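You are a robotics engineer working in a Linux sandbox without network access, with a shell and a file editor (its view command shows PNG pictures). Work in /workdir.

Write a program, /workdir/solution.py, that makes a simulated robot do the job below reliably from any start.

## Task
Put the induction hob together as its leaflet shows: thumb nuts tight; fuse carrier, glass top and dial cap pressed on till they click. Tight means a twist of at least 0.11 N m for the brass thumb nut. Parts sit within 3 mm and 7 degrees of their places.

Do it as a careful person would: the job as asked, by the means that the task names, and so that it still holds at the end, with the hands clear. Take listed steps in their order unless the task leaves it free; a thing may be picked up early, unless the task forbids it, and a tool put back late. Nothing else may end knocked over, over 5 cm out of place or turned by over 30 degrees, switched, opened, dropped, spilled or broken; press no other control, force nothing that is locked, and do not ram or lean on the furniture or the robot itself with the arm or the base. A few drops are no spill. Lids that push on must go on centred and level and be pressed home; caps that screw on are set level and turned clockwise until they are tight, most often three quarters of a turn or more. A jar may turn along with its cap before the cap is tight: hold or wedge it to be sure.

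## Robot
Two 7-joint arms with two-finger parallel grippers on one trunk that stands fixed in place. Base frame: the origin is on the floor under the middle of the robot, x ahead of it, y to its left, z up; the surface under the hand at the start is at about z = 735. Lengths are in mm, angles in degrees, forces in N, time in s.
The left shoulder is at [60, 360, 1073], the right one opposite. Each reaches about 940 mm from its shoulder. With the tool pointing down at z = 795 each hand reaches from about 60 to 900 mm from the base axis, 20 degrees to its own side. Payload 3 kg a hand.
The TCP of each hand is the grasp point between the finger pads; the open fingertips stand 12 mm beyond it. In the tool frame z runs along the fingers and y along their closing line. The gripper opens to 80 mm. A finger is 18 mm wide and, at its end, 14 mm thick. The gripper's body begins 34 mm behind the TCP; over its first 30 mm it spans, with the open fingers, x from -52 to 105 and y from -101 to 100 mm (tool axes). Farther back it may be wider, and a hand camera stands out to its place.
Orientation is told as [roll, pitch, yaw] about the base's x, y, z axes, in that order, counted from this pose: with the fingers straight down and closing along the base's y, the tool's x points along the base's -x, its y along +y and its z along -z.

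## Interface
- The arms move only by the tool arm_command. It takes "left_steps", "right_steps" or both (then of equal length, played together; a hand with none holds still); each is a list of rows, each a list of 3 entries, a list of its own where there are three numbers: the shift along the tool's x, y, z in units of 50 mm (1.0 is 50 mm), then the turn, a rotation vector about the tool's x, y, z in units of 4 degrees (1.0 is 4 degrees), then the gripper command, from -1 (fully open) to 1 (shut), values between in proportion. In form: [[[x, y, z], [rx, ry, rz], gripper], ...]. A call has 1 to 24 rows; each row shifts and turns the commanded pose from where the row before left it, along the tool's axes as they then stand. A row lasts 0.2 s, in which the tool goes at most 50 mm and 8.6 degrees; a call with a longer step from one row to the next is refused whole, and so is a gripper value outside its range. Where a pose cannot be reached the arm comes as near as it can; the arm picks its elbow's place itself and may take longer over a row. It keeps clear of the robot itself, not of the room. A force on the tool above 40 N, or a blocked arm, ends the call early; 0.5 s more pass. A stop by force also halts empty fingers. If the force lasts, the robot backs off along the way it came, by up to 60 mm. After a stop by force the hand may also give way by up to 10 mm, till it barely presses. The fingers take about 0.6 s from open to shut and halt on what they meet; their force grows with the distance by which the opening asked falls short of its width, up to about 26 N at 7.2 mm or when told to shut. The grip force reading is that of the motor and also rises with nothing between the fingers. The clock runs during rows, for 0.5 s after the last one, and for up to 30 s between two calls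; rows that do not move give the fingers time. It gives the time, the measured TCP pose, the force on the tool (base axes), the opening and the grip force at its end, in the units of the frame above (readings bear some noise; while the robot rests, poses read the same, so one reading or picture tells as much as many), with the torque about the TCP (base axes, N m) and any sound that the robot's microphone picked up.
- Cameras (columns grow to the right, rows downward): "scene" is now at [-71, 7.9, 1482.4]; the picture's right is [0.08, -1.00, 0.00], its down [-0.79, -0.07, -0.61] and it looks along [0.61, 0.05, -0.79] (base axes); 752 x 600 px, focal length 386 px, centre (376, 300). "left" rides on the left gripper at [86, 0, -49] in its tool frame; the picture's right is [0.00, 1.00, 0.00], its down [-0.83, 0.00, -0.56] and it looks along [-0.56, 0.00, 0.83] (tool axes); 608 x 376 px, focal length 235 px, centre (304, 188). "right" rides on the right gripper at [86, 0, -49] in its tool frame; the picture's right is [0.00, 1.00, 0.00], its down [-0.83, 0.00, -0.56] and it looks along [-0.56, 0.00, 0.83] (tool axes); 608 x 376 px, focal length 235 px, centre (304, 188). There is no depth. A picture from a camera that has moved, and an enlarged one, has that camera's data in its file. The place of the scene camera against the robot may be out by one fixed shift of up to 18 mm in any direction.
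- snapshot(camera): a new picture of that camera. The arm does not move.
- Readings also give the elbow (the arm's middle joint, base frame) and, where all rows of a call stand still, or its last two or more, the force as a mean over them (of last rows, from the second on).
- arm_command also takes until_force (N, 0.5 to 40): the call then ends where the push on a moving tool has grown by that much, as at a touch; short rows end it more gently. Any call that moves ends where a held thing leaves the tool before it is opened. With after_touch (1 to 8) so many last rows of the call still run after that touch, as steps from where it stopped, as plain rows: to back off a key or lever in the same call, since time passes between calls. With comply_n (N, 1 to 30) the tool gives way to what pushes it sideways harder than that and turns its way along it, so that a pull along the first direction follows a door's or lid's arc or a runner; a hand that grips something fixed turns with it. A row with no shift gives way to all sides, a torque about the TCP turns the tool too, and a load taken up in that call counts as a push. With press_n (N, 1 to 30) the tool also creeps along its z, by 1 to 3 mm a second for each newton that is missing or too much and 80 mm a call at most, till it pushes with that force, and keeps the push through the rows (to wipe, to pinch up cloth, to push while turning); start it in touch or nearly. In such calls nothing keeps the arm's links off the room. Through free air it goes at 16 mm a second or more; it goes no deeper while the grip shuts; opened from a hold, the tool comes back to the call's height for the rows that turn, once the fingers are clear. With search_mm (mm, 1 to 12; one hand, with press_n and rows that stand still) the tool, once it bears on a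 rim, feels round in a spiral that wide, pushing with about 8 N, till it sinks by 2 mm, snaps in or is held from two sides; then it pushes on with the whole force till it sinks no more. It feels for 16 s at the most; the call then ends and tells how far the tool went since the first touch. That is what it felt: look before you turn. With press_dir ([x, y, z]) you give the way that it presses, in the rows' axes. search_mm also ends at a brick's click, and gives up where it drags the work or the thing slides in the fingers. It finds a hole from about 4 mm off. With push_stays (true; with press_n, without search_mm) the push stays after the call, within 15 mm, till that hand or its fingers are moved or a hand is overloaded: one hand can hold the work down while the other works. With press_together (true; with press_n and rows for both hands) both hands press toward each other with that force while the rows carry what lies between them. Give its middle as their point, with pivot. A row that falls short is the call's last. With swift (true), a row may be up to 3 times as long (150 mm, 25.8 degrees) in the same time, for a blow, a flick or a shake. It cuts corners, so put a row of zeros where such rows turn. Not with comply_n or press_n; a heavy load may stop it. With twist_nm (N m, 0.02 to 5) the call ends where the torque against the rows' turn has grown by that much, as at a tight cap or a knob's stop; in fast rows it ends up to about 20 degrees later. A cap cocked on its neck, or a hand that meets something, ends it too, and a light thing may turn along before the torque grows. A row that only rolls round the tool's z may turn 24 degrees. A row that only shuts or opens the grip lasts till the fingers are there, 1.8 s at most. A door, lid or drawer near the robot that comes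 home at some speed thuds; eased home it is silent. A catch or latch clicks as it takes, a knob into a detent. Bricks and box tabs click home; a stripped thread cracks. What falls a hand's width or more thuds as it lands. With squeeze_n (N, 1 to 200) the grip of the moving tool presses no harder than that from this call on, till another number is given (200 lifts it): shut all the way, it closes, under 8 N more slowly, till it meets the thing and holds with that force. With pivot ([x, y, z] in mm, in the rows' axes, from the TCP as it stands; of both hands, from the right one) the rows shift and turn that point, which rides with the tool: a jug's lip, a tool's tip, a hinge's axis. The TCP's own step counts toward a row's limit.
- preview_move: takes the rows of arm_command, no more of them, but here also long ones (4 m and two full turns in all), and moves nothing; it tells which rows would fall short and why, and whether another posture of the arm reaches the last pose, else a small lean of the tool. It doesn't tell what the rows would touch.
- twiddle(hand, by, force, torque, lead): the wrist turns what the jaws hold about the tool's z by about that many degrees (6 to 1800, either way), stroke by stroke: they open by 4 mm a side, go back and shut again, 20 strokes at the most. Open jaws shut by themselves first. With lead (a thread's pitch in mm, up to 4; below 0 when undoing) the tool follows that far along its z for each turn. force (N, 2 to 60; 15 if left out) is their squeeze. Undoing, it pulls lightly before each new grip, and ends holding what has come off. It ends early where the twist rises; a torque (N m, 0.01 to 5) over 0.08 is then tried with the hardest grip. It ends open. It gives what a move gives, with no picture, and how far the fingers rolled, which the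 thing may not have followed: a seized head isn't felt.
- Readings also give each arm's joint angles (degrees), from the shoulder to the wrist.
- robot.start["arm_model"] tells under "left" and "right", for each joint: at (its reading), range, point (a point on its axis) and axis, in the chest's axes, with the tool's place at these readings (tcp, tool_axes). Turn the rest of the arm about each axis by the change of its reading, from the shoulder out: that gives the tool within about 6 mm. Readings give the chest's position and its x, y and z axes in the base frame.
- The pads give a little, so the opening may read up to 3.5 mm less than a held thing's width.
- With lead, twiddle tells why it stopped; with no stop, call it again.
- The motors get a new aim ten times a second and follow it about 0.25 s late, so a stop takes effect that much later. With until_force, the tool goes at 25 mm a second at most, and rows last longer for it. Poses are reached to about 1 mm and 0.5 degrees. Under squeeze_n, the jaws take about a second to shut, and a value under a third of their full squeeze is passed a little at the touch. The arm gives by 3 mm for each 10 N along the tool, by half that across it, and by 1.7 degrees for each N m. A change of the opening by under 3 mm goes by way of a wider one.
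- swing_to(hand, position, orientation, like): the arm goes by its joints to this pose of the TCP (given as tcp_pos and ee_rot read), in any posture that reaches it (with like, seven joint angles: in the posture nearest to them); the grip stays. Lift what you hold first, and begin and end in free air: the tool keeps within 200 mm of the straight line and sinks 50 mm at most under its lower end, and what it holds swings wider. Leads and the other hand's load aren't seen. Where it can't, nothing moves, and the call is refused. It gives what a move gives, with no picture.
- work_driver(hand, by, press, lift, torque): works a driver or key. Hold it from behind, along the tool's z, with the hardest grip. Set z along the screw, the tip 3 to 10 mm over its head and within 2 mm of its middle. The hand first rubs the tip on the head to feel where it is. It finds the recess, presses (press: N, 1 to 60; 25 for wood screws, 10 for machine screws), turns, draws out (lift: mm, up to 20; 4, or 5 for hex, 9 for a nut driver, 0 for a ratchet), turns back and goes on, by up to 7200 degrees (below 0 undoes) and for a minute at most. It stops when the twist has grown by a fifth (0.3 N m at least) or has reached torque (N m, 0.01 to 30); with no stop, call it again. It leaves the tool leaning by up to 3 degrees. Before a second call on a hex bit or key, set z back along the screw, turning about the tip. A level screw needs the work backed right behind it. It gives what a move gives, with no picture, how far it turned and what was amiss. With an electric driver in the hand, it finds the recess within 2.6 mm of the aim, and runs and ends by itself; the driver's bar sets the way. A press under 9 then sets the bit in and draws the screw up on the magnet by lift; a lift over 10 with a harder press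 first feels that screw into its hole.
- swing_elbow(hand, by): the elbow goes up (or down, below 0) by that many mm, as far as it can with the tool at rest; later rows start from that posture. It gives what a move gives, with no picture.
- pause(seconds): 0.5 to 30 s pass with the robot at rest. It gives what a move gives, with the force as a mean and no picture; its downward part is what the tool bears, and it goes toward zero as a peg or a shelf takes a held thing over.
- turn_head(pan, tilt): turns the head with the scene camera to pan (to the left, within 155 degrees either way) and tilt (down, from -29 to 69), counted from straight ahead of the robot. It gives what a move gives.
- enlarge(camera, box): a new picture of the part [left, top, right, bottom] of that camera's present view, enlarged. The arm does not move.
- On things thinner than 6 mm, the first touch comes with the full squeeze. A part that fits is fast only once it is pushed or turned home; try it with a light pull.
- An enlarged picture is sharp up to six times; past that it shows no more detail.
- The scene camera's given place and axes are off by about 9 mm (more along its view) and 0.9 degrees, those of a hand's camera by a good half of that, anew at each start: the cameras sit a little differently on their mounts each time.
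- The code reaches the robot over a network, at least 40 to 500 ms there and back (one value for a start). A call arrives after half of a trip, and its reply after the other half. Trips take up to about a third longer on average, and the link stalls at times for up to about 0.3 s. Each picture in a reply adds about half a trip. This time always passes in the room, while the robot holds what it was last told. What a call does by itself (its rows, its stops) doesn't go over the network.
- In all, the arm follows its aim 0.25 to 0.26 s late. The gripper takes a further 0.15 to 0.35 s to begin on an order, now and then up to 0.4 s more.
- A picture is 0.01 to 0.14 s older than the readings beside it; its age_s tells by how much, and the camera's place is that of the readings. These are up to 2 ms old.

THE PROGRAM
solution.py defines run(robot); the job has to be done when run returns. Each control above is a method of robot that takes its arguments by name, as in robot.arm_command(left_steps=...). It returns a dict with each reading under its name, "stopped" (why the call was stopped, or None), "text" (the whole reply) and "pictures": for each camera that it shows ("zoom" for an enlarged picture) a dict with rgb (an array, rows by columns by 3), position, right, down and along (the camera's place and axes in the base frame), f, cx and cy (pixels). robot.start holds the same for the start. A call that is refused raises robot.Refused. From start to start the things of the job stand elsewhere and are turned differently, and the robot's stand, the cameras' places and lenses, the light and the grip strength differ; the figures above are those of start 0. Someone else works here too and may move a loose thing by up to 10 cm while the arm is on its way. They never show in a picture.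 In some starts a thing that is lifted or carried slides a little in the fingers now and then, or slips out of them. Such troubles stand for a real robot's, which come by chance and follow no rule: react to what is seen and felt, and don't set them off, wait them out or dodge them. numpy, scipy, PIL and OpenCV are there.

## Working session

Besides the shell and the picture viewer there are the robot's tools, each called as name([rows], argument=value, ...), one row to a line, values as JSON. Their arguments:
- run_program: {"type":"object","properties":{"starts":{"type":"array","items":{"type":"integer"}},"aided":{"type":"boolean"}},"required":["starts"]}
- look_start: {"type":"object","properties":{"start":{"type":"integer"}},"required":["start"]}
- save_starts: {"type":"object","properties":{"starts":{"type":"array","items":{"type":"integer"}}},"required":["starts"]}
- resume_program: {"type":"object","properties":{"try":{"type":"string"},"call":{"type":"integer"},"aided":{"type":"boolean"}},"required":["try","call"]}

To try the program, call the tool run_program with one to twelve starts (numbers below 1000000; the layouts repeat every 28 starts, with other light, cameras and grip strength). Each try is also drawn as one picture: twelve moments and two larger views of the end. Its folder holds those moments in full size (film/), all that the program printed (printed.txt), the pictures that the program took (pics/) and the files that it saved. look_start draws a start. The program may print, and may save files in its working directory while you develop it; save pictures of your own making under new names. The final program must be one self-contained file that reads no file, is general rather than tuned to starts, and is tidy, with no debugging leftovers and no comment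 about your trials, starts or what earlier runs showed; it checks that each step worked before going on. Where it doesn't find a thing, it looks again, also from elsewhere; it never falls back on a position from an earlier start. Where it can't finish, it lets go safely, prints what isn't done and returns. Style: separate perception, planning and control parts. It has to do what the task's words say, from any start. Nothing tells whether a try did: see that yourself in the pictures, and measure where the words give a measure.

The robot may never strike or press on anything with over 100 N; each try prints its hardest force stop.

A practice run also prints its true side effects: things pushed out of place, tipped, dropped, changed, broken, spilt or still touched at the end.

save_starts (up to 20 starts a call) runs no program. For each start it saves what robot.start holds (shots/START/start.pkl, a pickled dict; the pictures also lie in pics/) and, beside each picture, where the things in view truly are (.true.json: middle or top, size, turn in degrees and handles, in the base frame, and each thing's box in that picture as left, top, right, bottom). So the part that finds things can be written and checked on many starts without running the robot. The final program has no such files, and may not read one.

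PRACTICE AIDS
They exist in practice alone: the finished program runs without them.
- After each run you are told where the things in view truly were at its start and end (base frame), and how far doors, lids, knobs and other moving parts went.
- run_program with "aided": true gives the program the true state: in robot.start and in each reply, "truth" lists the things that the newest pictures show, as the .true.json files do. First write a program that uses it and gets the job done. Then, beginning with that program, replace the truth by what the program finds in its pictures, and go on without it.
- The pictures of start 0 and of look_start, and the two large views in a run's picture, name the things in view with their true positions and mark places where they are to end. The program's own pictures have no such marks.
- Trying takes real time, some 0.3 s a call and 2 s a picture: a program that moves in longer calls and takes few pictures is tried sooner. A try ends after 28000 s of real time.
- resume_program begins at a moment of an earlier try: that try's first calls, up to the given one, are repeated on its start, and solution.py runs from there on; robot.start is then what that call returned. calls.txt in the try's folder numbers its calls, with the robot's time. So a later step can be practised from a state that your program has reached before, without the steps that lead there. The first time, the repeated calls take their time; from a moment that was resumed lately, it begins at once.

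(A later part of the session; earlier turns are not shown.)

```bash
cd /workdir; ls; wc -l src/*.py dev/*.py
```

```text
__pycache__
build.sh
dev
pics
runs
shots
solution.py
src
start0
tmp
   110 src/a_geometry.py
   176 src/b_shapes.py
   167 src/c_models.py
    68 src/c_parts.py
   222 src/d_vision.py
   323 src/e_find.py
    56 src/e_scene.py
   108 src/f_reach.py
   131 src/g_relief.py
   145 src/h_plan.py
   151 src/k_hand.py
    60 src/l_pair.py
   117 src/m_look.py
   113 src/n_handle.py
    11 dev/cal0.py
    11 dev/cal1.py
    14 dev/cal2.py
    29 dev/core.py
     7 dev/det0.py
    10 dev/det1.py
    26 dev/det2.py
     6 dev/det3.py
    17 dev/det4.py
    55 dev/dims.py
    17 dev/hand.py
    44 dev/harness.py
    10 dev/iktest.py
    68 dev/lib0.py
    16 dev/mont.py
    11 dev/prep.py
     9 dev/reachstat.py
    39 dev/sfm.py
    54 dev/survey.py
    43 dev/sv.py
    27 dev/t1.py
    15 dev/t2.py
    35 dev/t3.py
    17 dev/t4.py
    24 dev/tones.py
    28 dev/topview.py
    28 dev/tri.py
  2618 total
```

```bash
cd /workdir; cat src/a_geometry.py src/b_shapes.py
```

```text
"""Assembles an induction hob with a two-armed robot.

The file has five parts: geometry, the shapes of the things, perception, planning and control.
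The job itself, in the leaflet's order, comes last. Lengths are in mm and angles in degrees.
"""
import functools
import itertools
from dataclasses import dataclass, field

import cv2
import numpy as np
from scipy import fft, ndimage
from scipy.spatial import ConvexHull
from scipy.spatial.transform import Rotation

# ======================================================================================
# Geometry. A pose is a 4 x 4 matrix.
# ======================================================================================

UP = np.array([0.0, 0.0, 1.0])
TOOL_DOWN = np.diag([-1.0, 1.0, -1.0])


def pose_of(position=(0, 0, 0), rotation=None):
    pose = np.eye(4)
    pose[:3, 3] = position
    if rotation is not None:
        pose[:3, :3] = rotation
    return pose


def turn(axis, degrees):
    """Rotation matrix about 'x', 'y' or 'z'."""
    c, s = np.cos(np.radians(degrees)), np.sin(np.radians(degrees))
    return np.array({"x": [[1, 0, 0], [0, c, -s], [0, s, c]],
                     "y": [[c, 0, s], [0, 1, 0], [-s, 0, c]],
                     "z": [[c, -s, 0], [s, c, 0], [0, 0, 1]]}[axis], float)


def flat_pose(x, y, z, yaw=0.0):
    return pose_of((x, y, z), turn("z", yaw))


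def from_rotvec(radians):
    return Rotation.from_rotvec(radians).as_matrix()


def to_rotvec(rotation):
    return Rotation.from_matrix(rotation).as_rotvec()


def inverse(pose):
    return pose_of(-pose[:3, :3].T @ pose[:3, 3], pose[:3, :3].T)


def apply(pose, points):
    return np.asarray(points, float) @ pose[:3, :3].T + pose[:3, 3]


def shifted(pose, shift):
    return pose_of(pose[:3, 3] + shift, pose[:3, :3])


def raised(pose, height):
    return shifted(pose, height * UP)


def unit(vectors):
    vectors = np.asarray(vectors, float)
    return vectors / np.maximum(np.linalg.norm(vectors, axis=-1, keepdims=True), 1e-9)


def heading(degrees):
    return np.array([np.cos(np.radians(degrees)), np.sin(np.radians(degrees)), 0.0])


def bearing(vector):
    return float(np.degrees(np.arctan2(vector[1], vector[0])))


def yaw_of(pose):
    return bearing(pose[:3, 0])


def tilt_of(pose):
    return float(np.degrees(np.arccos(np.clip(pose[2, 2], -1, 1))))


def wrap(degrees, period=360.0):
    return (degrees + period / 2) % period - period / 2


def distance(a, b):
    return float(np.linalg.norm(a[:3, 3] - b[:3, 3]))


def angle_between(a, b):
    return float(np.degrees(np.arccos(np.clip((np.trace(a[:3, :3].T @ b[:3, :3]) - 1) / 2, -1, 1))))


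def blend(a, b, share):
    rotvec = to_rotvec(a[:3, :3].T @ b[:3, :3])
    return pose_of(a[:3, 3] + share * (b[:3, 3] - a[:3, 3]), a[:3, :3] @ from_rotvec(share * rotvec))


def spaced(low, high, step):
    """Evenly spread values that keep half a step from both ends."""
    count = max(1, int(round(abs(high - low) / step)))
    return low + (np.arange(count) + 0.5) / count * (high - low)


# ======================================================================================
# Shapes. Each thing is a set of boxes and upright cylinders; z = 0 is its lowest point.
# ======================================================================================

@dataclass
class Solid:
    """A box or a cylinder. A flat one is a hole or a print: it has an outline but no bulk."""
    pose: np.ndarray
    half: np.ndarray
    tone: str
    round: bool = False
    bevel: float = 0.0

    @property
    def flat(self):
        return self.half[2] == 0

    def corners(self):
        rim = [heading(a)[:2] for a in range(0, 360, 15)] if self.round else itertools.product((1, -1), repeat=2)
        return apply(self.pose, np.array([(x, y, z) for x, y in rim for z in (1, -1)]) * self.half)

    def gap(self, points):
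        """Distance of points from the solid, below zero inside it."""
        local = (points - self.pose[:3, 3]) @ self.pose[:3, :3]
        over = np.abs(local) - self.half
        if self.round:
            over = np.stack([np.hypot(local[..., 0], local[..., 1]) - self.half[0], over[..., 2]], -1)
        return np.linalg.norm(np.maximum(over, 0), axis=-1) + np.minimum(over.max(-1), 0)

    def hides(self, points, eye, shrink=0.15):
        """Which of the points the solid hides from the eye."""
        start = (points - self.pose[:3, 3]) @ self.pose[:3, :3]
        way = (eye - self.pose[:3, 3]) @ self.pose[:3, :3] - start
        way[np.abs(way) < 1e-9] = 1e-9
        half = np.maximum(self.half - shrink, 0.01)
        one, other = (-half - start) / way, (half - start) / way
        enter, leave = np.minimum(one, other), np.maximum(one, other)
        if self.round:
            a = (way[:, :2] ** 2).sum(1)
            b = (way[:, :2] * start[:, :2]).sum(1)
            root = b * b - a * ((start[:, :2] ** 2).sum(1) - half[0] ** 2)
            span = np.where(root > 0, np.sqrt(np.abs(root)), -1e9)
            enter[:, :2], leave[:, :2] = ((-b - span) / a)[:, None], ((-b + span) / a)[:, None]
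        return np.maximum(enter.max(1), 0) < np.minimum(leave.min(1), 1)

    def edges(self, step):
        """Points along the edges, with the normals of the two faces that meet there."""
        rows = []
        if self.round:
            for angle in spaced(0, 360, min(30, np.degrees(step / self.half[0]))):
                out = heading(angle)
                for side in (1,) if self.flat else (1, -1):
                    rows.append((out * self.half[0] + side * self.half[2] * UP, side * UP, out))
        else:
            axes = np.eye(3)
            for along, a, b in ((0, 2, 1), (1, 2, 0)) + (() if self.flat else ((2, 0, 1),)):
                for sign_a, sign_b in itertools.product((1,) if self.flat else (1, -1), (1, -1)):
                    corner = sign_a * self.half[a] * axes[a] + sign_b * self.half[b] * axes[b]
                    rows += [(corner + t * axes[along], sign_a * axes[a], sign_b * axes[b])
                             for t in spaced(-self.half[along], self.half[along], step)]
        points, first, second = np.array(rows).transpose(1, 0, 2)
        return apply(self.pose, points), first @ self.pose[:3, :3].T, second @ self.pose[:3, :3].T

    def skin(self, step):
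        """Points spread over the faces, with their normals."""
        hx, hy, hz = self.half
        rows = [((x, y, side * hz), side * UP) for side in ((1,) if self.flat else (1, -1))
                for x in spaced(-hx, hx, step) for y in spaced(-hy, hy, step)
                if not self.round or np.hypot(x, y) < hx]
        for z in () if self.flat else spaced(-hz, hz, step):
            if self.round:
                rows += [(heading(a) * hx + z * UP, heading(a))
                         for a in spaced(0, 360, min(90, np.degrees(step / hx)))]
            else:
                rows += [((s * hx, y, z), (s, 0, 0)) for s in (1, -1) for y in spaced(-hy, hy, step)]
                rows += [((x, s * hy, z), (0, s, 0)) for s in (1, -1) for x in spaced(-hx, hx, step)]
        points, normals = np.array(rows, float).transpose(1, 0, 2)
        return apply(self.pose, points), normals @ self.pose[:3, :3].T


def box(x0, x1, y0, y1, z0, z1, tone, bevel=0.4, frame=None):
    pose = pose_of(((x0 + x1) / 2, (y0 + y1) / 2, (z0 + z1) / 2))
    half = np.abs([x1 - x0, y1 - y0, z1 - z0]) / 2
    return Solid(pose if frame is None else frame @ pose, half, tone, False, bevel)


def rod(x, y, radius, z0, z1, tone, bevel=0.0):
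    return Solid(pose_of((x, y, (z0 + z1) / 2)), np.array([radius, radius, (z1 - z0) / 2]), tone, True, bevel)


def disc(x, y, radius, z, tone="hole"):
    return rod(x, y, radius, z, z, tone)


def patch(x0, x1, y0, y1, z, tone):
    return box(x0, x1, y0, y1, z, z, tone, 0.0)


class Shape:
    """The solids of a thing, with sample points on their visible edges and faces."""

    def __init__(self, solids, step):
        self.solids, self.step = solids, step
        self.bulk = [s for s in solids if not s.flat]
        parts = [self._true_edges(index, solid) for index, solid in enumerate(solids)]
        self.edge, self.first, self.second, self.bevel, self.weight, self.owner = map(np.concatenate, zip(*parts))
        parts = [self._true_skin(solid) for solid in solids]
        self.skin, self.normal, self.tone = map(np.concatenate, zip(*parts))
        self.cloud = np.vstack([self.edge, self.skin])
        self.corners = np.vstack([solid.corners for solid in solids])
        ends = np.cumsum([0] + [len(solid.corners) for solid in solids])
        self.parts = [slice(*pair) for pair in zip(ends, ends[1:])]
        self.hull = self.corners[ConvexHull(self.corners).vertices]
        self.tones = sorted({solid.tone for solid in solids} - {"hole"})
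        self.low, self.high = self.cloud.min(0), self.cloud.max(0)
        self.centre = (self.low + self.high) / 2
        self.radius = float(np.linalg.norm(self.cloud - self.centre, axis=1).max())

    def gap(self, points):
        return np.min([solid.gap(points) for solid in self.bulk], axis=0)

    def hides(self, points, eye):
        return np.any([solid.hides(points, eye) for solid in self.bulk], axis=0)

    def _true_edges(self, index, solid):
        """Drops the edges that lie inside the thing or between faces that look alike."""
        points, first, second = solid.edges(self.step)
        if solid.flat:
            keep = self.gap(points + 0.3 * first) > 0
            weight = np.full(len(points), 0.6 if solid.tone == "hole" else 1.0)
            bevel = np.full(len(points), -1.0)
        else:
            a, b, both = (self.gap(points + 0.1 * way) < 0
                          for way in (first - second, second - first, first + second))
            convex, hollow = ~(a | b | both), both & (a ^ b)
            keep, weight = convex | hollow, np.where(convex, 1.0, 0.6)
            bevel = np.where(convex, solid.bevel, -1.0)
        return tuple(v[keep] for v in (points, first, second, bevel, weight, np.full(len(points), index)))

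    def _true_skin(self, solid):
        points, normals = solid.skin(2.2 * self.step)
        keep = self.gap(points + 0.2 * normals) > 0
        for other in self.solids:
            if other.flat and other is not solid:
                keep &= other.gap(points) > 0.3
        return points[keep], normals[keep], np.full(keep.sum(), solid.tone, dtype="U8")

    def outline(self, eye):
        """The edges as seen from the eye: points, tangents, weights and the solid of each."""
        sight = unit(eye - self.edge)
        facing_a, facing_b = (sight * self.first).sum(1), (sight * self.second).sum(1)
        tangent = np.cross(self.first, self.second)
        rim = (facing_a > 0) != (facing_b > 0)
        middle = self.first + self.second
        across = unit(np.cross(tangent, sight))
        across *= np.sign((across * middle).sum(1, keepdims=True))
        inset = np.where(rim[:, None], across, unit(middle)) - middle
        points = self.edge + np.maximum(self.bevel, 0)[:, None] * inset
        weight = self.weight * np.where(rim | (self.bevel < 0), 1.0, 0.4)
        seen = (facing_a > 0.05) | ((facing_b > 0.05) & (self.bevel >= 0)) | (self.bevel < 0)
        rows = [(self.edge[seen], points[seen], tangent[seen], weight[seen], self.owner[seen])]
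        for index, solid in enumerate(self.solids):
            away = (eye - solid.pose[:3, 3])[:2]
            if solid.round and not solid.flat and np.linalg.norm(away) > 1.5 * solid.half[0]:
                spread = np.degrees(np.arccos(solid.half[0] / np.linalg.norm(away)))
                flank = np.array([solid.pose[:3, 3] + heading(bearing(away) + side * spread) * solid.half[0] + z * UP
                                  for side in (1, -1) for z in spaced(-solid.half[2], solid.half[2], self.step)])
                share = min(1.0, 2 * np.linalg.norm(away) / np.linalg.norm(eye - solid.pose[:3, 3]))
                rows.append((flank, flank, np.tile(UP, (len(flank), 1)), np.full(len(flank), share),
                             np.full(len(flank), index)))
        corner, *rest = map(np.concatenate, zip(*rows))
        seen = ~self.hides(corner, eye)
        return tuple(v[seen] for v in rest)
```

```bash
cd /workdir; cat src/c_models.py src/c_parts.py
```

```text
COIL_AT = np.array([-28.0, 0.0])
EARS = (25.0, 180.0, -70.0)
STUDS = [COIL_AT + 92 * heading(angle)[:2] for angle in EARS]


def base_solids():
    wall = dict(tone="dark", bevel=0.8)
    solids = [box(-146, 146, -108, 108, 4, 7, **wall),
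              box(-146, 146, -108, -105, 7, 44, **wall), box(143, 146, -105, 105, 7, 44, **wall),
              box(-146, 56.8, 105, 108, 7, 44, **wall), box(83.2, 146, 105, 108, 7, 44, **wall),
              box(56.8, 83.2, 105, 108, 7, 16, **wall),
              box(-146, -143, -105, -90.2, 7, 44, **wall), box(-146, -143, -19.8, 105, 7, 44, **wall),
              box(-146, -143, -90.2, -19.8, 7, 11.5, **wall),
              rod(45, -35, 1.2, 8.5, 22, "metal"), rod(45, -35, 6, 7, 8.5, "dark"),
              disc(45, -35, 48, 19, "dark"), disc(45, -35, 45.4, 19, "dark")]
    for x, y in STUDS:
        solids += [rod(x, y, 6.2, 7, 38, "dark"), rod(x, y, 2, 38, 52, "white", 1.0)]
    for y in (-72, 60):
        solids += [box(108, 134, y - 5, y + 5, 7, 44, "dark"), rod(121, y, 2.1, 44, 52, "white", 1.5)]
    for x in (-11, 101):
        solids += [box(x - 5, x + 5, -44, -26, 7, 25.5, "dark"), rod(x, -35, 2.1, 25.5, 33.5, "white", 1.5)]
    for x in (-44, -92):
        solids.append(rod(x, 6, 2.1, 7, 16.5, "white", 1.5))
    for x, y, pin in ((-119, 35, True), (19, 91, True), (19, 35, False), (-119, 91, False)):
        solids += [rod(x, y, 4.5, 7, 12, "dark")] + [rod(x, y, 2.1, 12, 19.3, "white", 1.5)] * pin
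    return solids


def rotor_solids():
    solids = [rod(0, 0, 15, 0, 16, "grey"), disc(0, 0, 2.3, 16)]
    for k, side in itertools.product(range(7), (1, -1)):
        frame = pose_of((0, 0, 4.5), turn("z", k * 360 / 7) @ turn("x", 25) @ turn("z", 11 * side))
        solids.append(box(14, 42.5, -7 * side, 1.4 * side, -0.5, 0.5, "grey", 0, frame))
    return solids


def bracket_solids():
    return [box(-63, 63, -10, 10, 0, 4, "dark"), rod(0, 0, 17, 0, 12, "dark", 1.2), disc(0, 0, 13, 12.2, "white"),
            disc(-56, 0, 2.5, 4), disc(56, 0, 2.5, 4)]


def guide_solids():
    return [box(-36, 36, -9, 9, 0, 3, "white"), box(-36, 36, 5, 9, 3, 27, "white"),
            disc(-24, -2, 2.5, 3), disc(24, -2, 2.5, 3)]


def main_board_solids():
    return [box(-75, 75, -35, 35, 0, 2, "yellow", 0), box(-32.5, 1, -22.5, -5, 2, 23.2, "dark", 1.2),
            box(17.2, 51, 15.7, 28.2, 2, 19.5, "dark", 1.2), box(-61.7, -43.5, -20, -4, 2, 16, "wood", 1.0),
            rod(-38, -28, 4, 2, 13, "dark"), rod(-3.6, 19.6, 11.5, 2, 9.2, "copper", 4),
            box(-58.5, -21.5, 12.4, 15.5, 2, 9, "white"), box(-58.5, -21.5, 28.5, 31.6, 2, 9, "white"),
            box(-58.5, -55.5, 15.5, 28.5, 2, 9, "white"), box(-24.5, -21.5, 15.5, 28.5, 2, 9, "white"),
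            disc(69, 28, 3.1, 2), disc(-69, -28, 3.1, 2), disc(16, -12, 2.4, 2), disc(56, -12, 2.4, 2)]


def fuse_solids():
    return [box(-15, 15, -6, 6, 0, 19, "red", 0.8), patch(-10, 10, -2, 2, 19.2, "white")]


def sink_solids():
    solids = [box(-28, 28, -17, 17, 6, 11, "metal"), rod(-20, 0, 1.8, 0, 6, "metal"), rod(20, 0, 1.8, 0, 6, "metal")]
    return solids + [box(x - 1.15, x + 1.15, -17, 17, 11, 27, "metal") for x in np.linspace(-26.9, 26.9, 8)]


def grille_solids():
    return [box(-1.9, 1.9, -34.6, 34.6, 0, 24, "grey")] + [
        box(1.9 * sx, 6 * sx, 30 * sy, 40 * sy, 0, 24, "grey", 0.8) for sx in (1, -1) for sy in (1, -1)]


def inlet_solids():
    return [box(-16.6, 16.6, -11.5, 4.5, 0, 20, "grey", 0.8), box(-12.7, 12.7, 4.5, 8.3, 0, 20, "grey"),
            box(-16.6, 16.6, 8.3, 11.5, 0, 20, "grey", 0.8),
            box(-7.4, -6.6, -8.2, -3.2, 20, 21.5, "brass", 0), box(6.6, 7.4, -8.2, -3.2, 20, 21.5, "brass", 0)]


def coil_solids():
    solids = [rod(0, 0, 78, 0, 8, "dark", 0.5), disc(0, 0, 74.8, 8, "copper"),
              rod(0, 0, 17, 8, 17, "dark"), disc(0, 0, 7.5, 17)]
    for angle in EARS:
        solids += [box(76, 101, -8, 8, 0, 4, "dark", frame=flat_pose(0, 0, 0, angle)),
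                   disc(*92 * heading(angle)[:2], 2.4, 4)]
    return solids + [box(17, 75, -6.3, 6.3, 8, 8.3, "dark", 0, flat_pose(0, 0, 0, 60 * k)) for k in range(6)]


def sensor_solids():
    return [rod(0, 0, 11, 9, 16.6, "white"), rod(0, 0, 7, 0, 9, "white"), disc(0, 0, 7, 16.9, "metal")]


def nut_solids():
    return [rod(0, 0, 9, 0, 12, "brass"), disc(0, 0, 2.3, 12)]


def key_board_solids():
    return [box(-17, 17, -85, 85, 0, 2, "green", 0), box(-8, 8, -18, 2, 2, 13, "white", 0.8),
            box(-8, 8, -50, -34, 2, 13, "metal"), rod(0, -42, 3, 13, 34.5, "metal", 1.5),
            disc(0, 60, 3, 2), disc(0, -72, 3, 2), disc(0, 44, 1.7, 2), disc(0, 16, 1.7, 2)]


def display_solids():
    return [box(-9.8, 9.8, -18.8, 18.8, 5.8, 18, "white", 0.3), patch(-9.5, 9.5, -18.5, 18.5, 18, "red"),
            rod(0, -14, 1.2, 0, 5.8, "metal"), rod(0, 14, 1.2, 0, 5.8, "metal")]


def glass_solids():
    return [box(-156.2, 156.2, -118.1, 118.1, 0, 30.5, "grey", 0.5), patch(-143, 143, -105, 105, 30.5, "glass"),
            disc(121, -42, 4.7, 30.5), patch(110, 132, 10.5, 48.7, 30.5, "glass"), disc(-28, 0, 82.6, 30.5, "glass")]


def cap_solids():
    return [rod(0, 0, 16.2, 0, 14.6, "metal", 0.3), rod(0, 0, 14.5, 14.6, 16.2, "metal")]


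def rack_solids():
    return [box(-95, 95, -25, 25, 0, 10, "wood", 0.6), disc(54.5, 0, 7.5, 10), disc(-1, -14, 1.8, 10), disc(-1, 14, 1.8, 10)]


def rest_solids():
    return [box(x - 10, x + 10, -122, 122, 0, 28, "wood") for x in (-80, 80)] + [box(-70, 70, -14, 14, 0, 9, "wood")]


def leaflet_solids():
    """The leaning sheet and its foot; x runs along the lower edge and y to the back."""
    return [box(-210, 210, -1, 1, 0, 298, "print", 0, pose_of((0, -95.5, 0), turn("x", -28))),
            box(-210, 210, -90, 96.5, 0, 2, "white", 0)]


def gripper_solids(opening):
    """The hand in its tool frame: body, cable box, camera and its arm, then the two fingers."""
    solids = [box(-21, 21, -102, 102, -112, -35, "white"), box(-53, -21, -17, 17, -82, -43, "dark"),
              box(-17, 17, -20, 20, -31, 0, "dark", frame=pose_of((86, 0, -54), turn("y", -34))),
              box(20, 85, -8, 8, -100, -68, "dark")]
    for side in (1, -1):
        inner = side * opening / 2
        slant = pose_of((0, inner + side * 10.5, -6.5), turn("x", side * 31))
        solids += [box(-9, 9, inner, inner + side * 14, -6.5, 11.7, "dark"),
                   box(-10, 10, -4, 4, -22, 0, "white", frame=slant),
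                   box(-10.5, 10.5, inner + side * 10, inner + side * 27, -35, -23, "white")]
    return solids


SHAPES = {name: Shape(build(), step) for name, build, step in (
    ("base", base_solids, 3.0), ("rotor", rotor_solids, 2.0), ("bracket", bracket_solids, 2.0),
    ("guide", guide_solids, 1.6), ("main board", main_board_solids, 2.0), ("fuse", fuse_solids, 1.0),
    ("sink", sink_solids, 2.0), ("grille", grille_solids, 1.5), ("inlet", inlet_solids, 1.0),
    ("coil", coil_solids, 3.0), ("sensor", sensor_solids, 1.0), ("nut", nut_solids, 0.8),
    ("key board", key_board_solids, 2.0), ("display", display_solids, 1.2), ("glass", glass_solids, 4.0),
    ("cap", cap_solids, 1.2), ("rack", rack_solids, 3.0),
    ("rest", rest_solids, 4.0), ("leaflet", leaflet_solids, 8.0))}

# The least turn about its upright axis that leaves a thing as it was; 0 for round things.
SYMMETRY = {"rotor": 360 / 7, "bracket": 180, "fuse": 180, "sink": 180, "grille": 180, "display": 180, "rest": 180,
            "sensor": 0, "nut": 0, "cap": 0}


@functools.lru_cache(maxsize=None)
def hand_shape(opening):
    return Shape(gripper_solids(opening)[4:], 2.0)


@functools.lru_cache(maxsize=None)
def hand_points(opening):
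    """Points over the hand: dense on the fingers, sparse on the rest."""
    clouds = [np.vstack([solid.corners, solid.edges(step)[0], solid.skin(step)[0]])
              for solid in gripper_solids(opening) for step in [3.0 if solid.half.max() < 15 else 7.0]]
    points = np.vstack(clouds)
    return points[points[:, 2] > -100]


@dataclass(frozen=True)
class Handle:
    """Where a thing can be gripped: the middle, the heights of the fingertips and of its top, and its width."""
    x: float
    y: float
    tips: float
    top: float
    width: float
    closing: float = None  # bearing of the closing line; None where it is round
    short: float = 0.0  # how far above its seat the thing has to be let go


HANDLES = {
    "base": [Handle(*(np.array([45, -35]) + 46.7 * heading(a)[:2]), 8.2, 19, 2.6, a) for a in (142, 132, 152, 122, 162)],
    "guide": [Handle(0, 7, 10, 27, 4, 90), Handle(0, 7, 10, 27, 72, 0)],
    "rotor": [Handle(0, 0, 9.3, 16, 30)],
    "bracket": [Handle(0, 0, 2, 12, 34, 90), Handle(0, 0, 5.2, 12, 34)],
    "main board": [Handle(-13, -13.75, 10.5, 23.2, 17.5, 90)],
    "fuse": [Handle(0, 0, 9, 19, 30, 0), Handle(0, 0, 9, 19, 12, 90)],
    "sink": [Handle(0, 0, 21, 27, 34, 90, 3.3), Handle(0, 0, 12, 27, 56, 0), Handle(0, 0, 12, 27, 34, 90)],
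    "grille": [Handle(0, 0, 8, 24, 3.8, 0)],
    "inlet": [Handle(0, 0, 5, 20, 23, 90), Handle(0, -6, 5, 20, 33.2, 0)],
    "coil": [Handle(0, 0, 9.3, 17, 34)],
    "sensor": [Handle(0, 0, 10, 16.6, 22)],
    "nut": [Handle(0, 0, 5.3, 12, 18)],
    "key board": [Handle(0, -8, 3.5, 13, 16, 0)],
    "display": [Handle(0, 0, 8, 18, 19.6, 0), Handle(0, 0, 14.4, 18, 37.6, 90, 3.5)],
    "cap": [Handle(0, 0, 4, 15, 32.4)]}


@dataclass(frozen=True, eq=False)
class Seat:
    """A part's place on its parent; entry is the height above that place at which the two first meet."""
    kind: str
    parent: str
    pose: np.ndarray
    entry: float

    def poses(self, parent_pose):
        """All the poses in which the part sits right."""
        period = SYMMETRY.get(self.kind, 360)
        angles = (0,) if period == 360 else (0, 180) if period == 180 else range(0, 360, 30)
        return [parent_pose @ self.pose @ flat_pose(0, 0, 0, angle) for angle in angles]


LEAFLET = [Seat("guide", "base", pose_of((-68, 8, 7)), 9.5),
           Seat("rotor", "base", pose_of((45, -35, 8.5)), 13.5),
           Seat("bracket", "base", pose_of((45, -35, 25.5)), 8),
           Seat("main board", "base", pose_of((-50, 63, 12)), 7.3),
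           Seat("fuse", "main board", pose_of((-40, 22, 2)), 7),
           Seat("sink", "main board", pose_of((36, -12, -4)), 6),
           Seat("grille", "base", pose_of((-144.5, -55, 11.5)), 32.5),
           Seat("inlet", "base", pose_of((70, 100.1, 16)), 28),
           Seat("coil", "base", pose_of((*COIL_AT, 38)), 14),
           Seat("sensor", "coil", pose_of((0, 0, 8)), 9),
           *(Seat("nut", "base", pose_of((*stud, 42)), 10) for stud in STUDS),
           Seat("key board", "base", pose_of((121, 0, 44)), 8),
           Seat("display", "key board", pose_of((0, 30, -3.8)), 5.8),
           Seat("glass", "base", pose_of((0, 0, 37.3)), 16),
           Seat("cap", "key board", pose_of((0, -42, 25)), 9.5)]


def attitudes(kind):
    """The ways in which a part may stand; those on a row of pegs may also lean to either side."""
    axis, angle = {"sink": ("x", 20), "display": ("y", 31)}.get(kind, (None, 0))
    return [np.eye(3)] + ([turn(axis, angle)] if axis else [])
```

```bash
cd /workdir; cat src/d_vision.py src/e_scene.py
```

```text
# ======================================================================================
# Perception: pictures, and the fitting of shapes to their edges
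# ======================================================================================

@dataclass(eq=False)
class Body:
    """A thing at a pose."""
    kind: str
    pose: np.ndarray
    shape: Shape = None

    def __post_init__(self):
        self.shape = self.shape or SHAPES[self.kind]

    @property
    def centre(self):
        return apply(self.pose, self.shape.centre)

    @property
    def cloud(self):
        return apply(self.pose, self.shape.cloud)

    def hides(self, points, eye):
        back = inverse(self.pose)
        way, start = eye - points, self.centre - points
        share = np.clip((start * way).sum(1) / (way * way).sum(1), 0, 1)
        near = np.linalg.norm(start - share[:, None] * way, axis=1) < self.shape.radius
        hidden = np.zeros(len(points), bool)
        if near.any():
            hidden[near] = self.shape.hides(apply(back, points[near]), apply(back, eye))
        return hidden


@dataclass(eq=False)
class Mount:
    """How a camera really sits, against the place that its pictures state."""
    offset: np.ndarray = field(default_factory=lambda: np.eye(4))


class Picture:
    def __init__(self, data, mount, screens=()):
        """Screens are bodies that move with the camera and hide things from it: the fingers."""
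        self.rgb = np.ascontiguousarray(data["rgb"])
        axes = Rotation.from_matrix(np.array([data["right"], data["down"], data["along"]]).T).as_matrix()
        self.stated = pose_of(data["position"], axes)
        self.focal, self.middle = data["f"], np.array([data["cx"], data["cy"]]) - 0.5
        self.mount, self.screens = mount, list(screens)
        self._slopes = None

    @property
    def pose(self):
        return self.stated @ self.mount.offset

    @property
    def eye(self):
        return self.pose[:3, 3]

    def project(self, points):
        local = apply(inverse(self.pose), points)
        return self.middle + self.focal * local[..., :2] / np.maximum(local[..., 2:], 1.0)

    def on_plane(self, pixels, z):
        flat = (np.asarray(pixels, float) - self.middle) / self.focal
        rays = np.concatenate([flat, np.ones_like(flat[..., :1])], -1) @ self.pose[:3, :3].T
        return self.eye + rays * ((z - self.eye[2]) / np.minimum(rays[..., 2:], -1e-3))

    def holds(self, pixels, margin=2):
        size = np.array(self.rgb.shape[1::-1])
        return np.all((pixels > margin) & (pixels < size - 1 - margin), axis=-1)

    def shows(self, points, others=()):
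        seen = self.holds(self.project(points))
        for body in itertools.chain(self.screens, others):
            seen[seen] = ~body.hides(points[seen], self.eye)
        return seen

    @property
    def slopes(self):
        """Colour gradients along columns and rows, with the shadows lifted."""
        if self._slopes is None:
            smooth = cv2.GaussianBlur(np.sqrt(self.rgb.astype(np.float32) + 12) * 16, (0, 0), 0.8)
            self._slopes = [cv2.Scharr(smooth, cv2.CV_32F, dx, 1 - dx, scale=1 / 32) for dx in (1, 0)]
        return self._slopes


def sample(image, pixels, fill=0):
    pixels = pixels.astype(np.float32)
    return cv2.remap(image, pixels[..., 0], pixels[..., 1], cv2.INTER_LINEAR, borderValue=fill)


class EdgeMatch:
    """The visible edge points of a body in one picture, each with the picture's edges across it."""

    def __init__(self, body, picture, others, reach):
        self.body, self.picture = body, picture
        local, tangent, weight, owner = body.shape.outline(apply(inverse(body.pose), picture.eye))
        points = apply(body.pose, local)
        pixels = picture.project(points)
        along = picture.project(apply(body.pose, local + 0.1 * tangent)) - pixels
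        self.whole = weight.sum()
        depth = apply(inverse(picture.pose), points)[:, 2]
        scale = np.maximum(depth, 1.0) / picture.focal
        slant = np.linalg.norm(along, axis=1) * scale / 0.1
        seen = picture.shows(points, [b for b in others if b is not body]) & (slant > 0.25)
        self.local, self.pixels, self.scale, self.owner = local[seen], pixels[seen], scale[seen], owner[seen]
        self.weight = weight[seen] * np.minimum(slant[seen], 1.0)
        self.tangent = unit(along[seen])
        self.normal = self.tangent[:, ::-1] * (1, -1)
        self.offsets, self.strength = self._find(reach) if seen.any() else (np.zeros((0, 1)), np.zeros((0, 1)))

    def _find(self, reach):
        span = int(np.ceil(reach / np.median(self.scale))) + 3
        steps = np.arange(-span, span + 1.0)
        grid = self.pixels[:, None] + steps[:, None] * self.normal[:, None]
        gx, gy = (sum(sample(image, grid + t * self.tangent[:, None]) for t in (-1.5, 0, 1.5)) / 3
                  for image in self.picture.slopes)
        across, along = (np.sqrt(((gx * way[:, :1, None] + gy * way[:, 1:, None]) ** 2).mean(2))
                         for way in (self.normal, self.tangent))
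        before, here, after = across[:, :-2], across[:, 1:-1], across[:, 2:]
        peak = (here >= before) & (here > after) & (here > 0.9) & (along[:, 1:-1] < 0.55 * here)
        fine = 0.5 * (before - after) / np.minimum(before - 2 * here + after, -1e-6)
        return steps[1:-1] + np.where(peak, fine, 0), np.where(peak, here / (here + 4.0), 0)

    def misses(self, reach):
        """For each point: how far the likeliest edge is off (mm), and how much that counts."""
        moved = ((self.picture.project(apply(self.body.pose, self.local)) - self.pixels) * self.normal).sum(1)
        miss = (self.offsets - moved[:, None]) * self.scale[:, None]
        width = np.maximum(0.6 * reach, 0.9 * self.scale)[:, None]
        liking = self.strength * np.exp(-0.5 * (miss / width) ** 2)
        rows, best = np.arange(len(miss)), liking.argmax(1)
        return miss[rows, best], liking[rows, best]

    def jacobians(self):
        """Change of the misses with a small shift and turn of the body, and of the camera."""
        camera = self.picture.pose
        world = apply(self.body.pose, self.local)
        seen = apply(inverse(camera), world)
        by_seen = np.c_[self.normal, -(self.normal * seen[:, :2]).sum(1) / seen[:, 2]]
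        by_world = by_seen @ camera[:3, :3].T
        return (np.c_[by_world, np.cross(world - self.body.pose[:3, 3], by_world)],
                -np.c_[by_seen, np.cross(seen, by_seen)])


@dataclass
class Belief:
    """What is known of a pose before the fit: its spread (mm, degrees) along and about given axes."""
    spread: tuple
    axes: np.ndarray = field(default_factory=lambda: np.eye(3))

    @property
    def root(self):
        spread = np.array(self.spread, float) * np.repeat([1, np.pi / 180], 3)
        return np.kron(np.eye(2), self.axes.T) / spread[:, None]


LYING = Belief((20, 20, 0.05, 0.03, 0.03, 20))
LOOSE = Belief((20, 20, 3, 3, 3, 20))
MOUNTED = Belief((5, 5, 8, 0.6, 0.6, 0.6))


@dataclass
class Support:
    """How much of a body's outline is in view, and the share of that which the pictures bear out."""
    seen: float
    borne: float


def fit(beliefs, pictures, others=(), reaches=(2.0, 1.0, 0.5, 0.35), mounts=()):
    """Moves the bodies (and the given camera mounts) till their edges lie on those of the pictures."""
    bodies = list(beliefs)
    slot = {item: slice(6 * k, 6 * k + 6) for k, item in enumerate([*bodies, *mounts])}
    first = {body: body.pose for body in bodies}
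    others = [*bodies, *(b for b in others if b not in beliefs)]
    for reach in reaches:
        matches = [EdgeMatch(b, p, others, 1.5 * reach) for b in bodies for p in pictures]
        for _ in range(4):
            normal, pull = np.zeros((6 * len(slot),) * 2), np.zeros(6 * len(slot))
            for match in matches:
                miss, liking = match.misses(reach)
                rows = np.zeros((len(miss), len(pull)))
                rows[:, slot[match.body]], by_camera = match.jacobians()
                if match.picture.mount in slot:
                    rows[:, slot[match.picture.mount]] = by_camera
                weight = liking * match.weight / (0.3 ** 2 + match.scale ** 2)
                normal += rows.T @ (rows * weight[:, None])
                pull += rows.T @ (weight * miss)
            for item, at in slot.items():
                now, then, root = ((item.pose, first[item], beliefs[item].root) if item in beliefs
                                   else (item.offset, np.eye(4), MOUNTED.root))
                strayed = np.r_[now[:3, 3] - then[:3, 3], to_rotvec(now[:3, :3] @ then[:3, :3].T)]
                normal[at, at] += root.T @ root
                pull[at] -= root.T @ root @ strayed
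            step = np.linalg.solve(normal, pull)
            for item, at in slot.items():
                shift, rotation = step[at][:3], from_rotvec(step[at][3:])
                if item in beliefs:
                    item.pose = pose_of(item.pose[:3, 3] + shift, rotation @ item.pose[:3, :3])
                else:
                    item.offset = item.offset @ pose_of(shift, rotation)
    return {body: support([m for m in matches if m.body is body]) for body in bodies}


def support(matches):
    borne = sum((m.weight * (m.misses(0.7)[1] > 0.14)).sum() for m in matches)
    seen = sum(m.weight.sum() for m in matches)
    return Support(seen / max(sum(m.whole for m in matches), 1e-6), borne / max(seen, 1e-6))



FIXED = Belief((0.01,) * 6)


def calibrate_on_fingers(picture):
    """A first estimate of a hand camera's mount, from where it sees the hand's own fingers."""
    fingers, picture.screens = picture.screens, []
    tried = []
    for start in itertools.product((-4, 4), (-4, 4), (-11, 0, 11)):
        picture.mount.offset = pose_of(start)
        result = fit({fingers[0]: FIXED}, [picture], reaches=(5, 2.5, 1), mounts=[picture.mount])
        tried.append((result[fingers[0]].borne, picture.mount.offset))
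    picture.mount.offset, picture.screens = max(tried, key=lambda item: item[0])[1], fingers


class Scene:
    """What is known of the table and the things on it."""

    def __init__(self, table):
        self.table, self.bodies = table, []
        self.parents = {}  # for each thing that rides on another: that other

    def first(self, kind):
        return next((body for body in self.bodies if body.kind == kind), None)

    def loose(self, kind):
        return [body for body in self.bodies if body.kind == kind and body not in self.parents]

    def missing(self):
        """The kinds of the parts that have not been found."""
        kinds = ["base"] + [seat.kind for seat in LEAFLET]
        for body in self.bodies:
            if body.kind in kinds:
                kinds.remove(body.kind)
        return kinds

    def family(self, body):
        """A body and all that rides on it."""
        return [body] + [member for child, parent in self.parents.items() if parent is body for member in self.family(child)]

    def without(self, *bodies):
        gone = [member for body in bodies for member in self.family(body)]
        return [body for body in self.bodies if body not in gone]

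    def move(self, body, pose):
        change = pose @ inverse(body.pose)
        for member in self.family(body):
            member.pose = change @ member.pose

    def floor(self, point):
        """The height at which a part stands at this point: pegs sink into the rack."""
        rack = self.first("rack")
        in_rack = point is not None and rack is not None and rack.shape.gap(apply(inverse(rack.pose), point)) < 16
        return self.table.z + 3.0 * in_rack

    def belief(self, body, shift=20.0, turned=20.0):
        """How far a thing at rest may be from where it is thought to be."""
        tippy = len(attitudes(body.kind)) > 1 or tilt_of(body.pose) > 1
        height = 3.0 if tippy or self.floor(body.centre) > self.table.z else 0.6
        return Belief((shift, shift, height, *[4.0 if tippy else 0.1] * 2, turned))

    def refit(self, body, pictures, belief, reaches=(3, 1.5, 0.7, 0.4), doubts=None):
        """Fits a body anew; it and its riders take the new pose if the pictures bear that out."""
        trial = Body(body.kind, body.pose)
        result = fit({trial: belief}, pictures, [b for b in self.bodies if b is not body], reaches)[trial]
        if result.seen > 0.04 and result.borne > (doubts or 0.42):
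            self.move(body, trial.pose)
            return True
        return False
```

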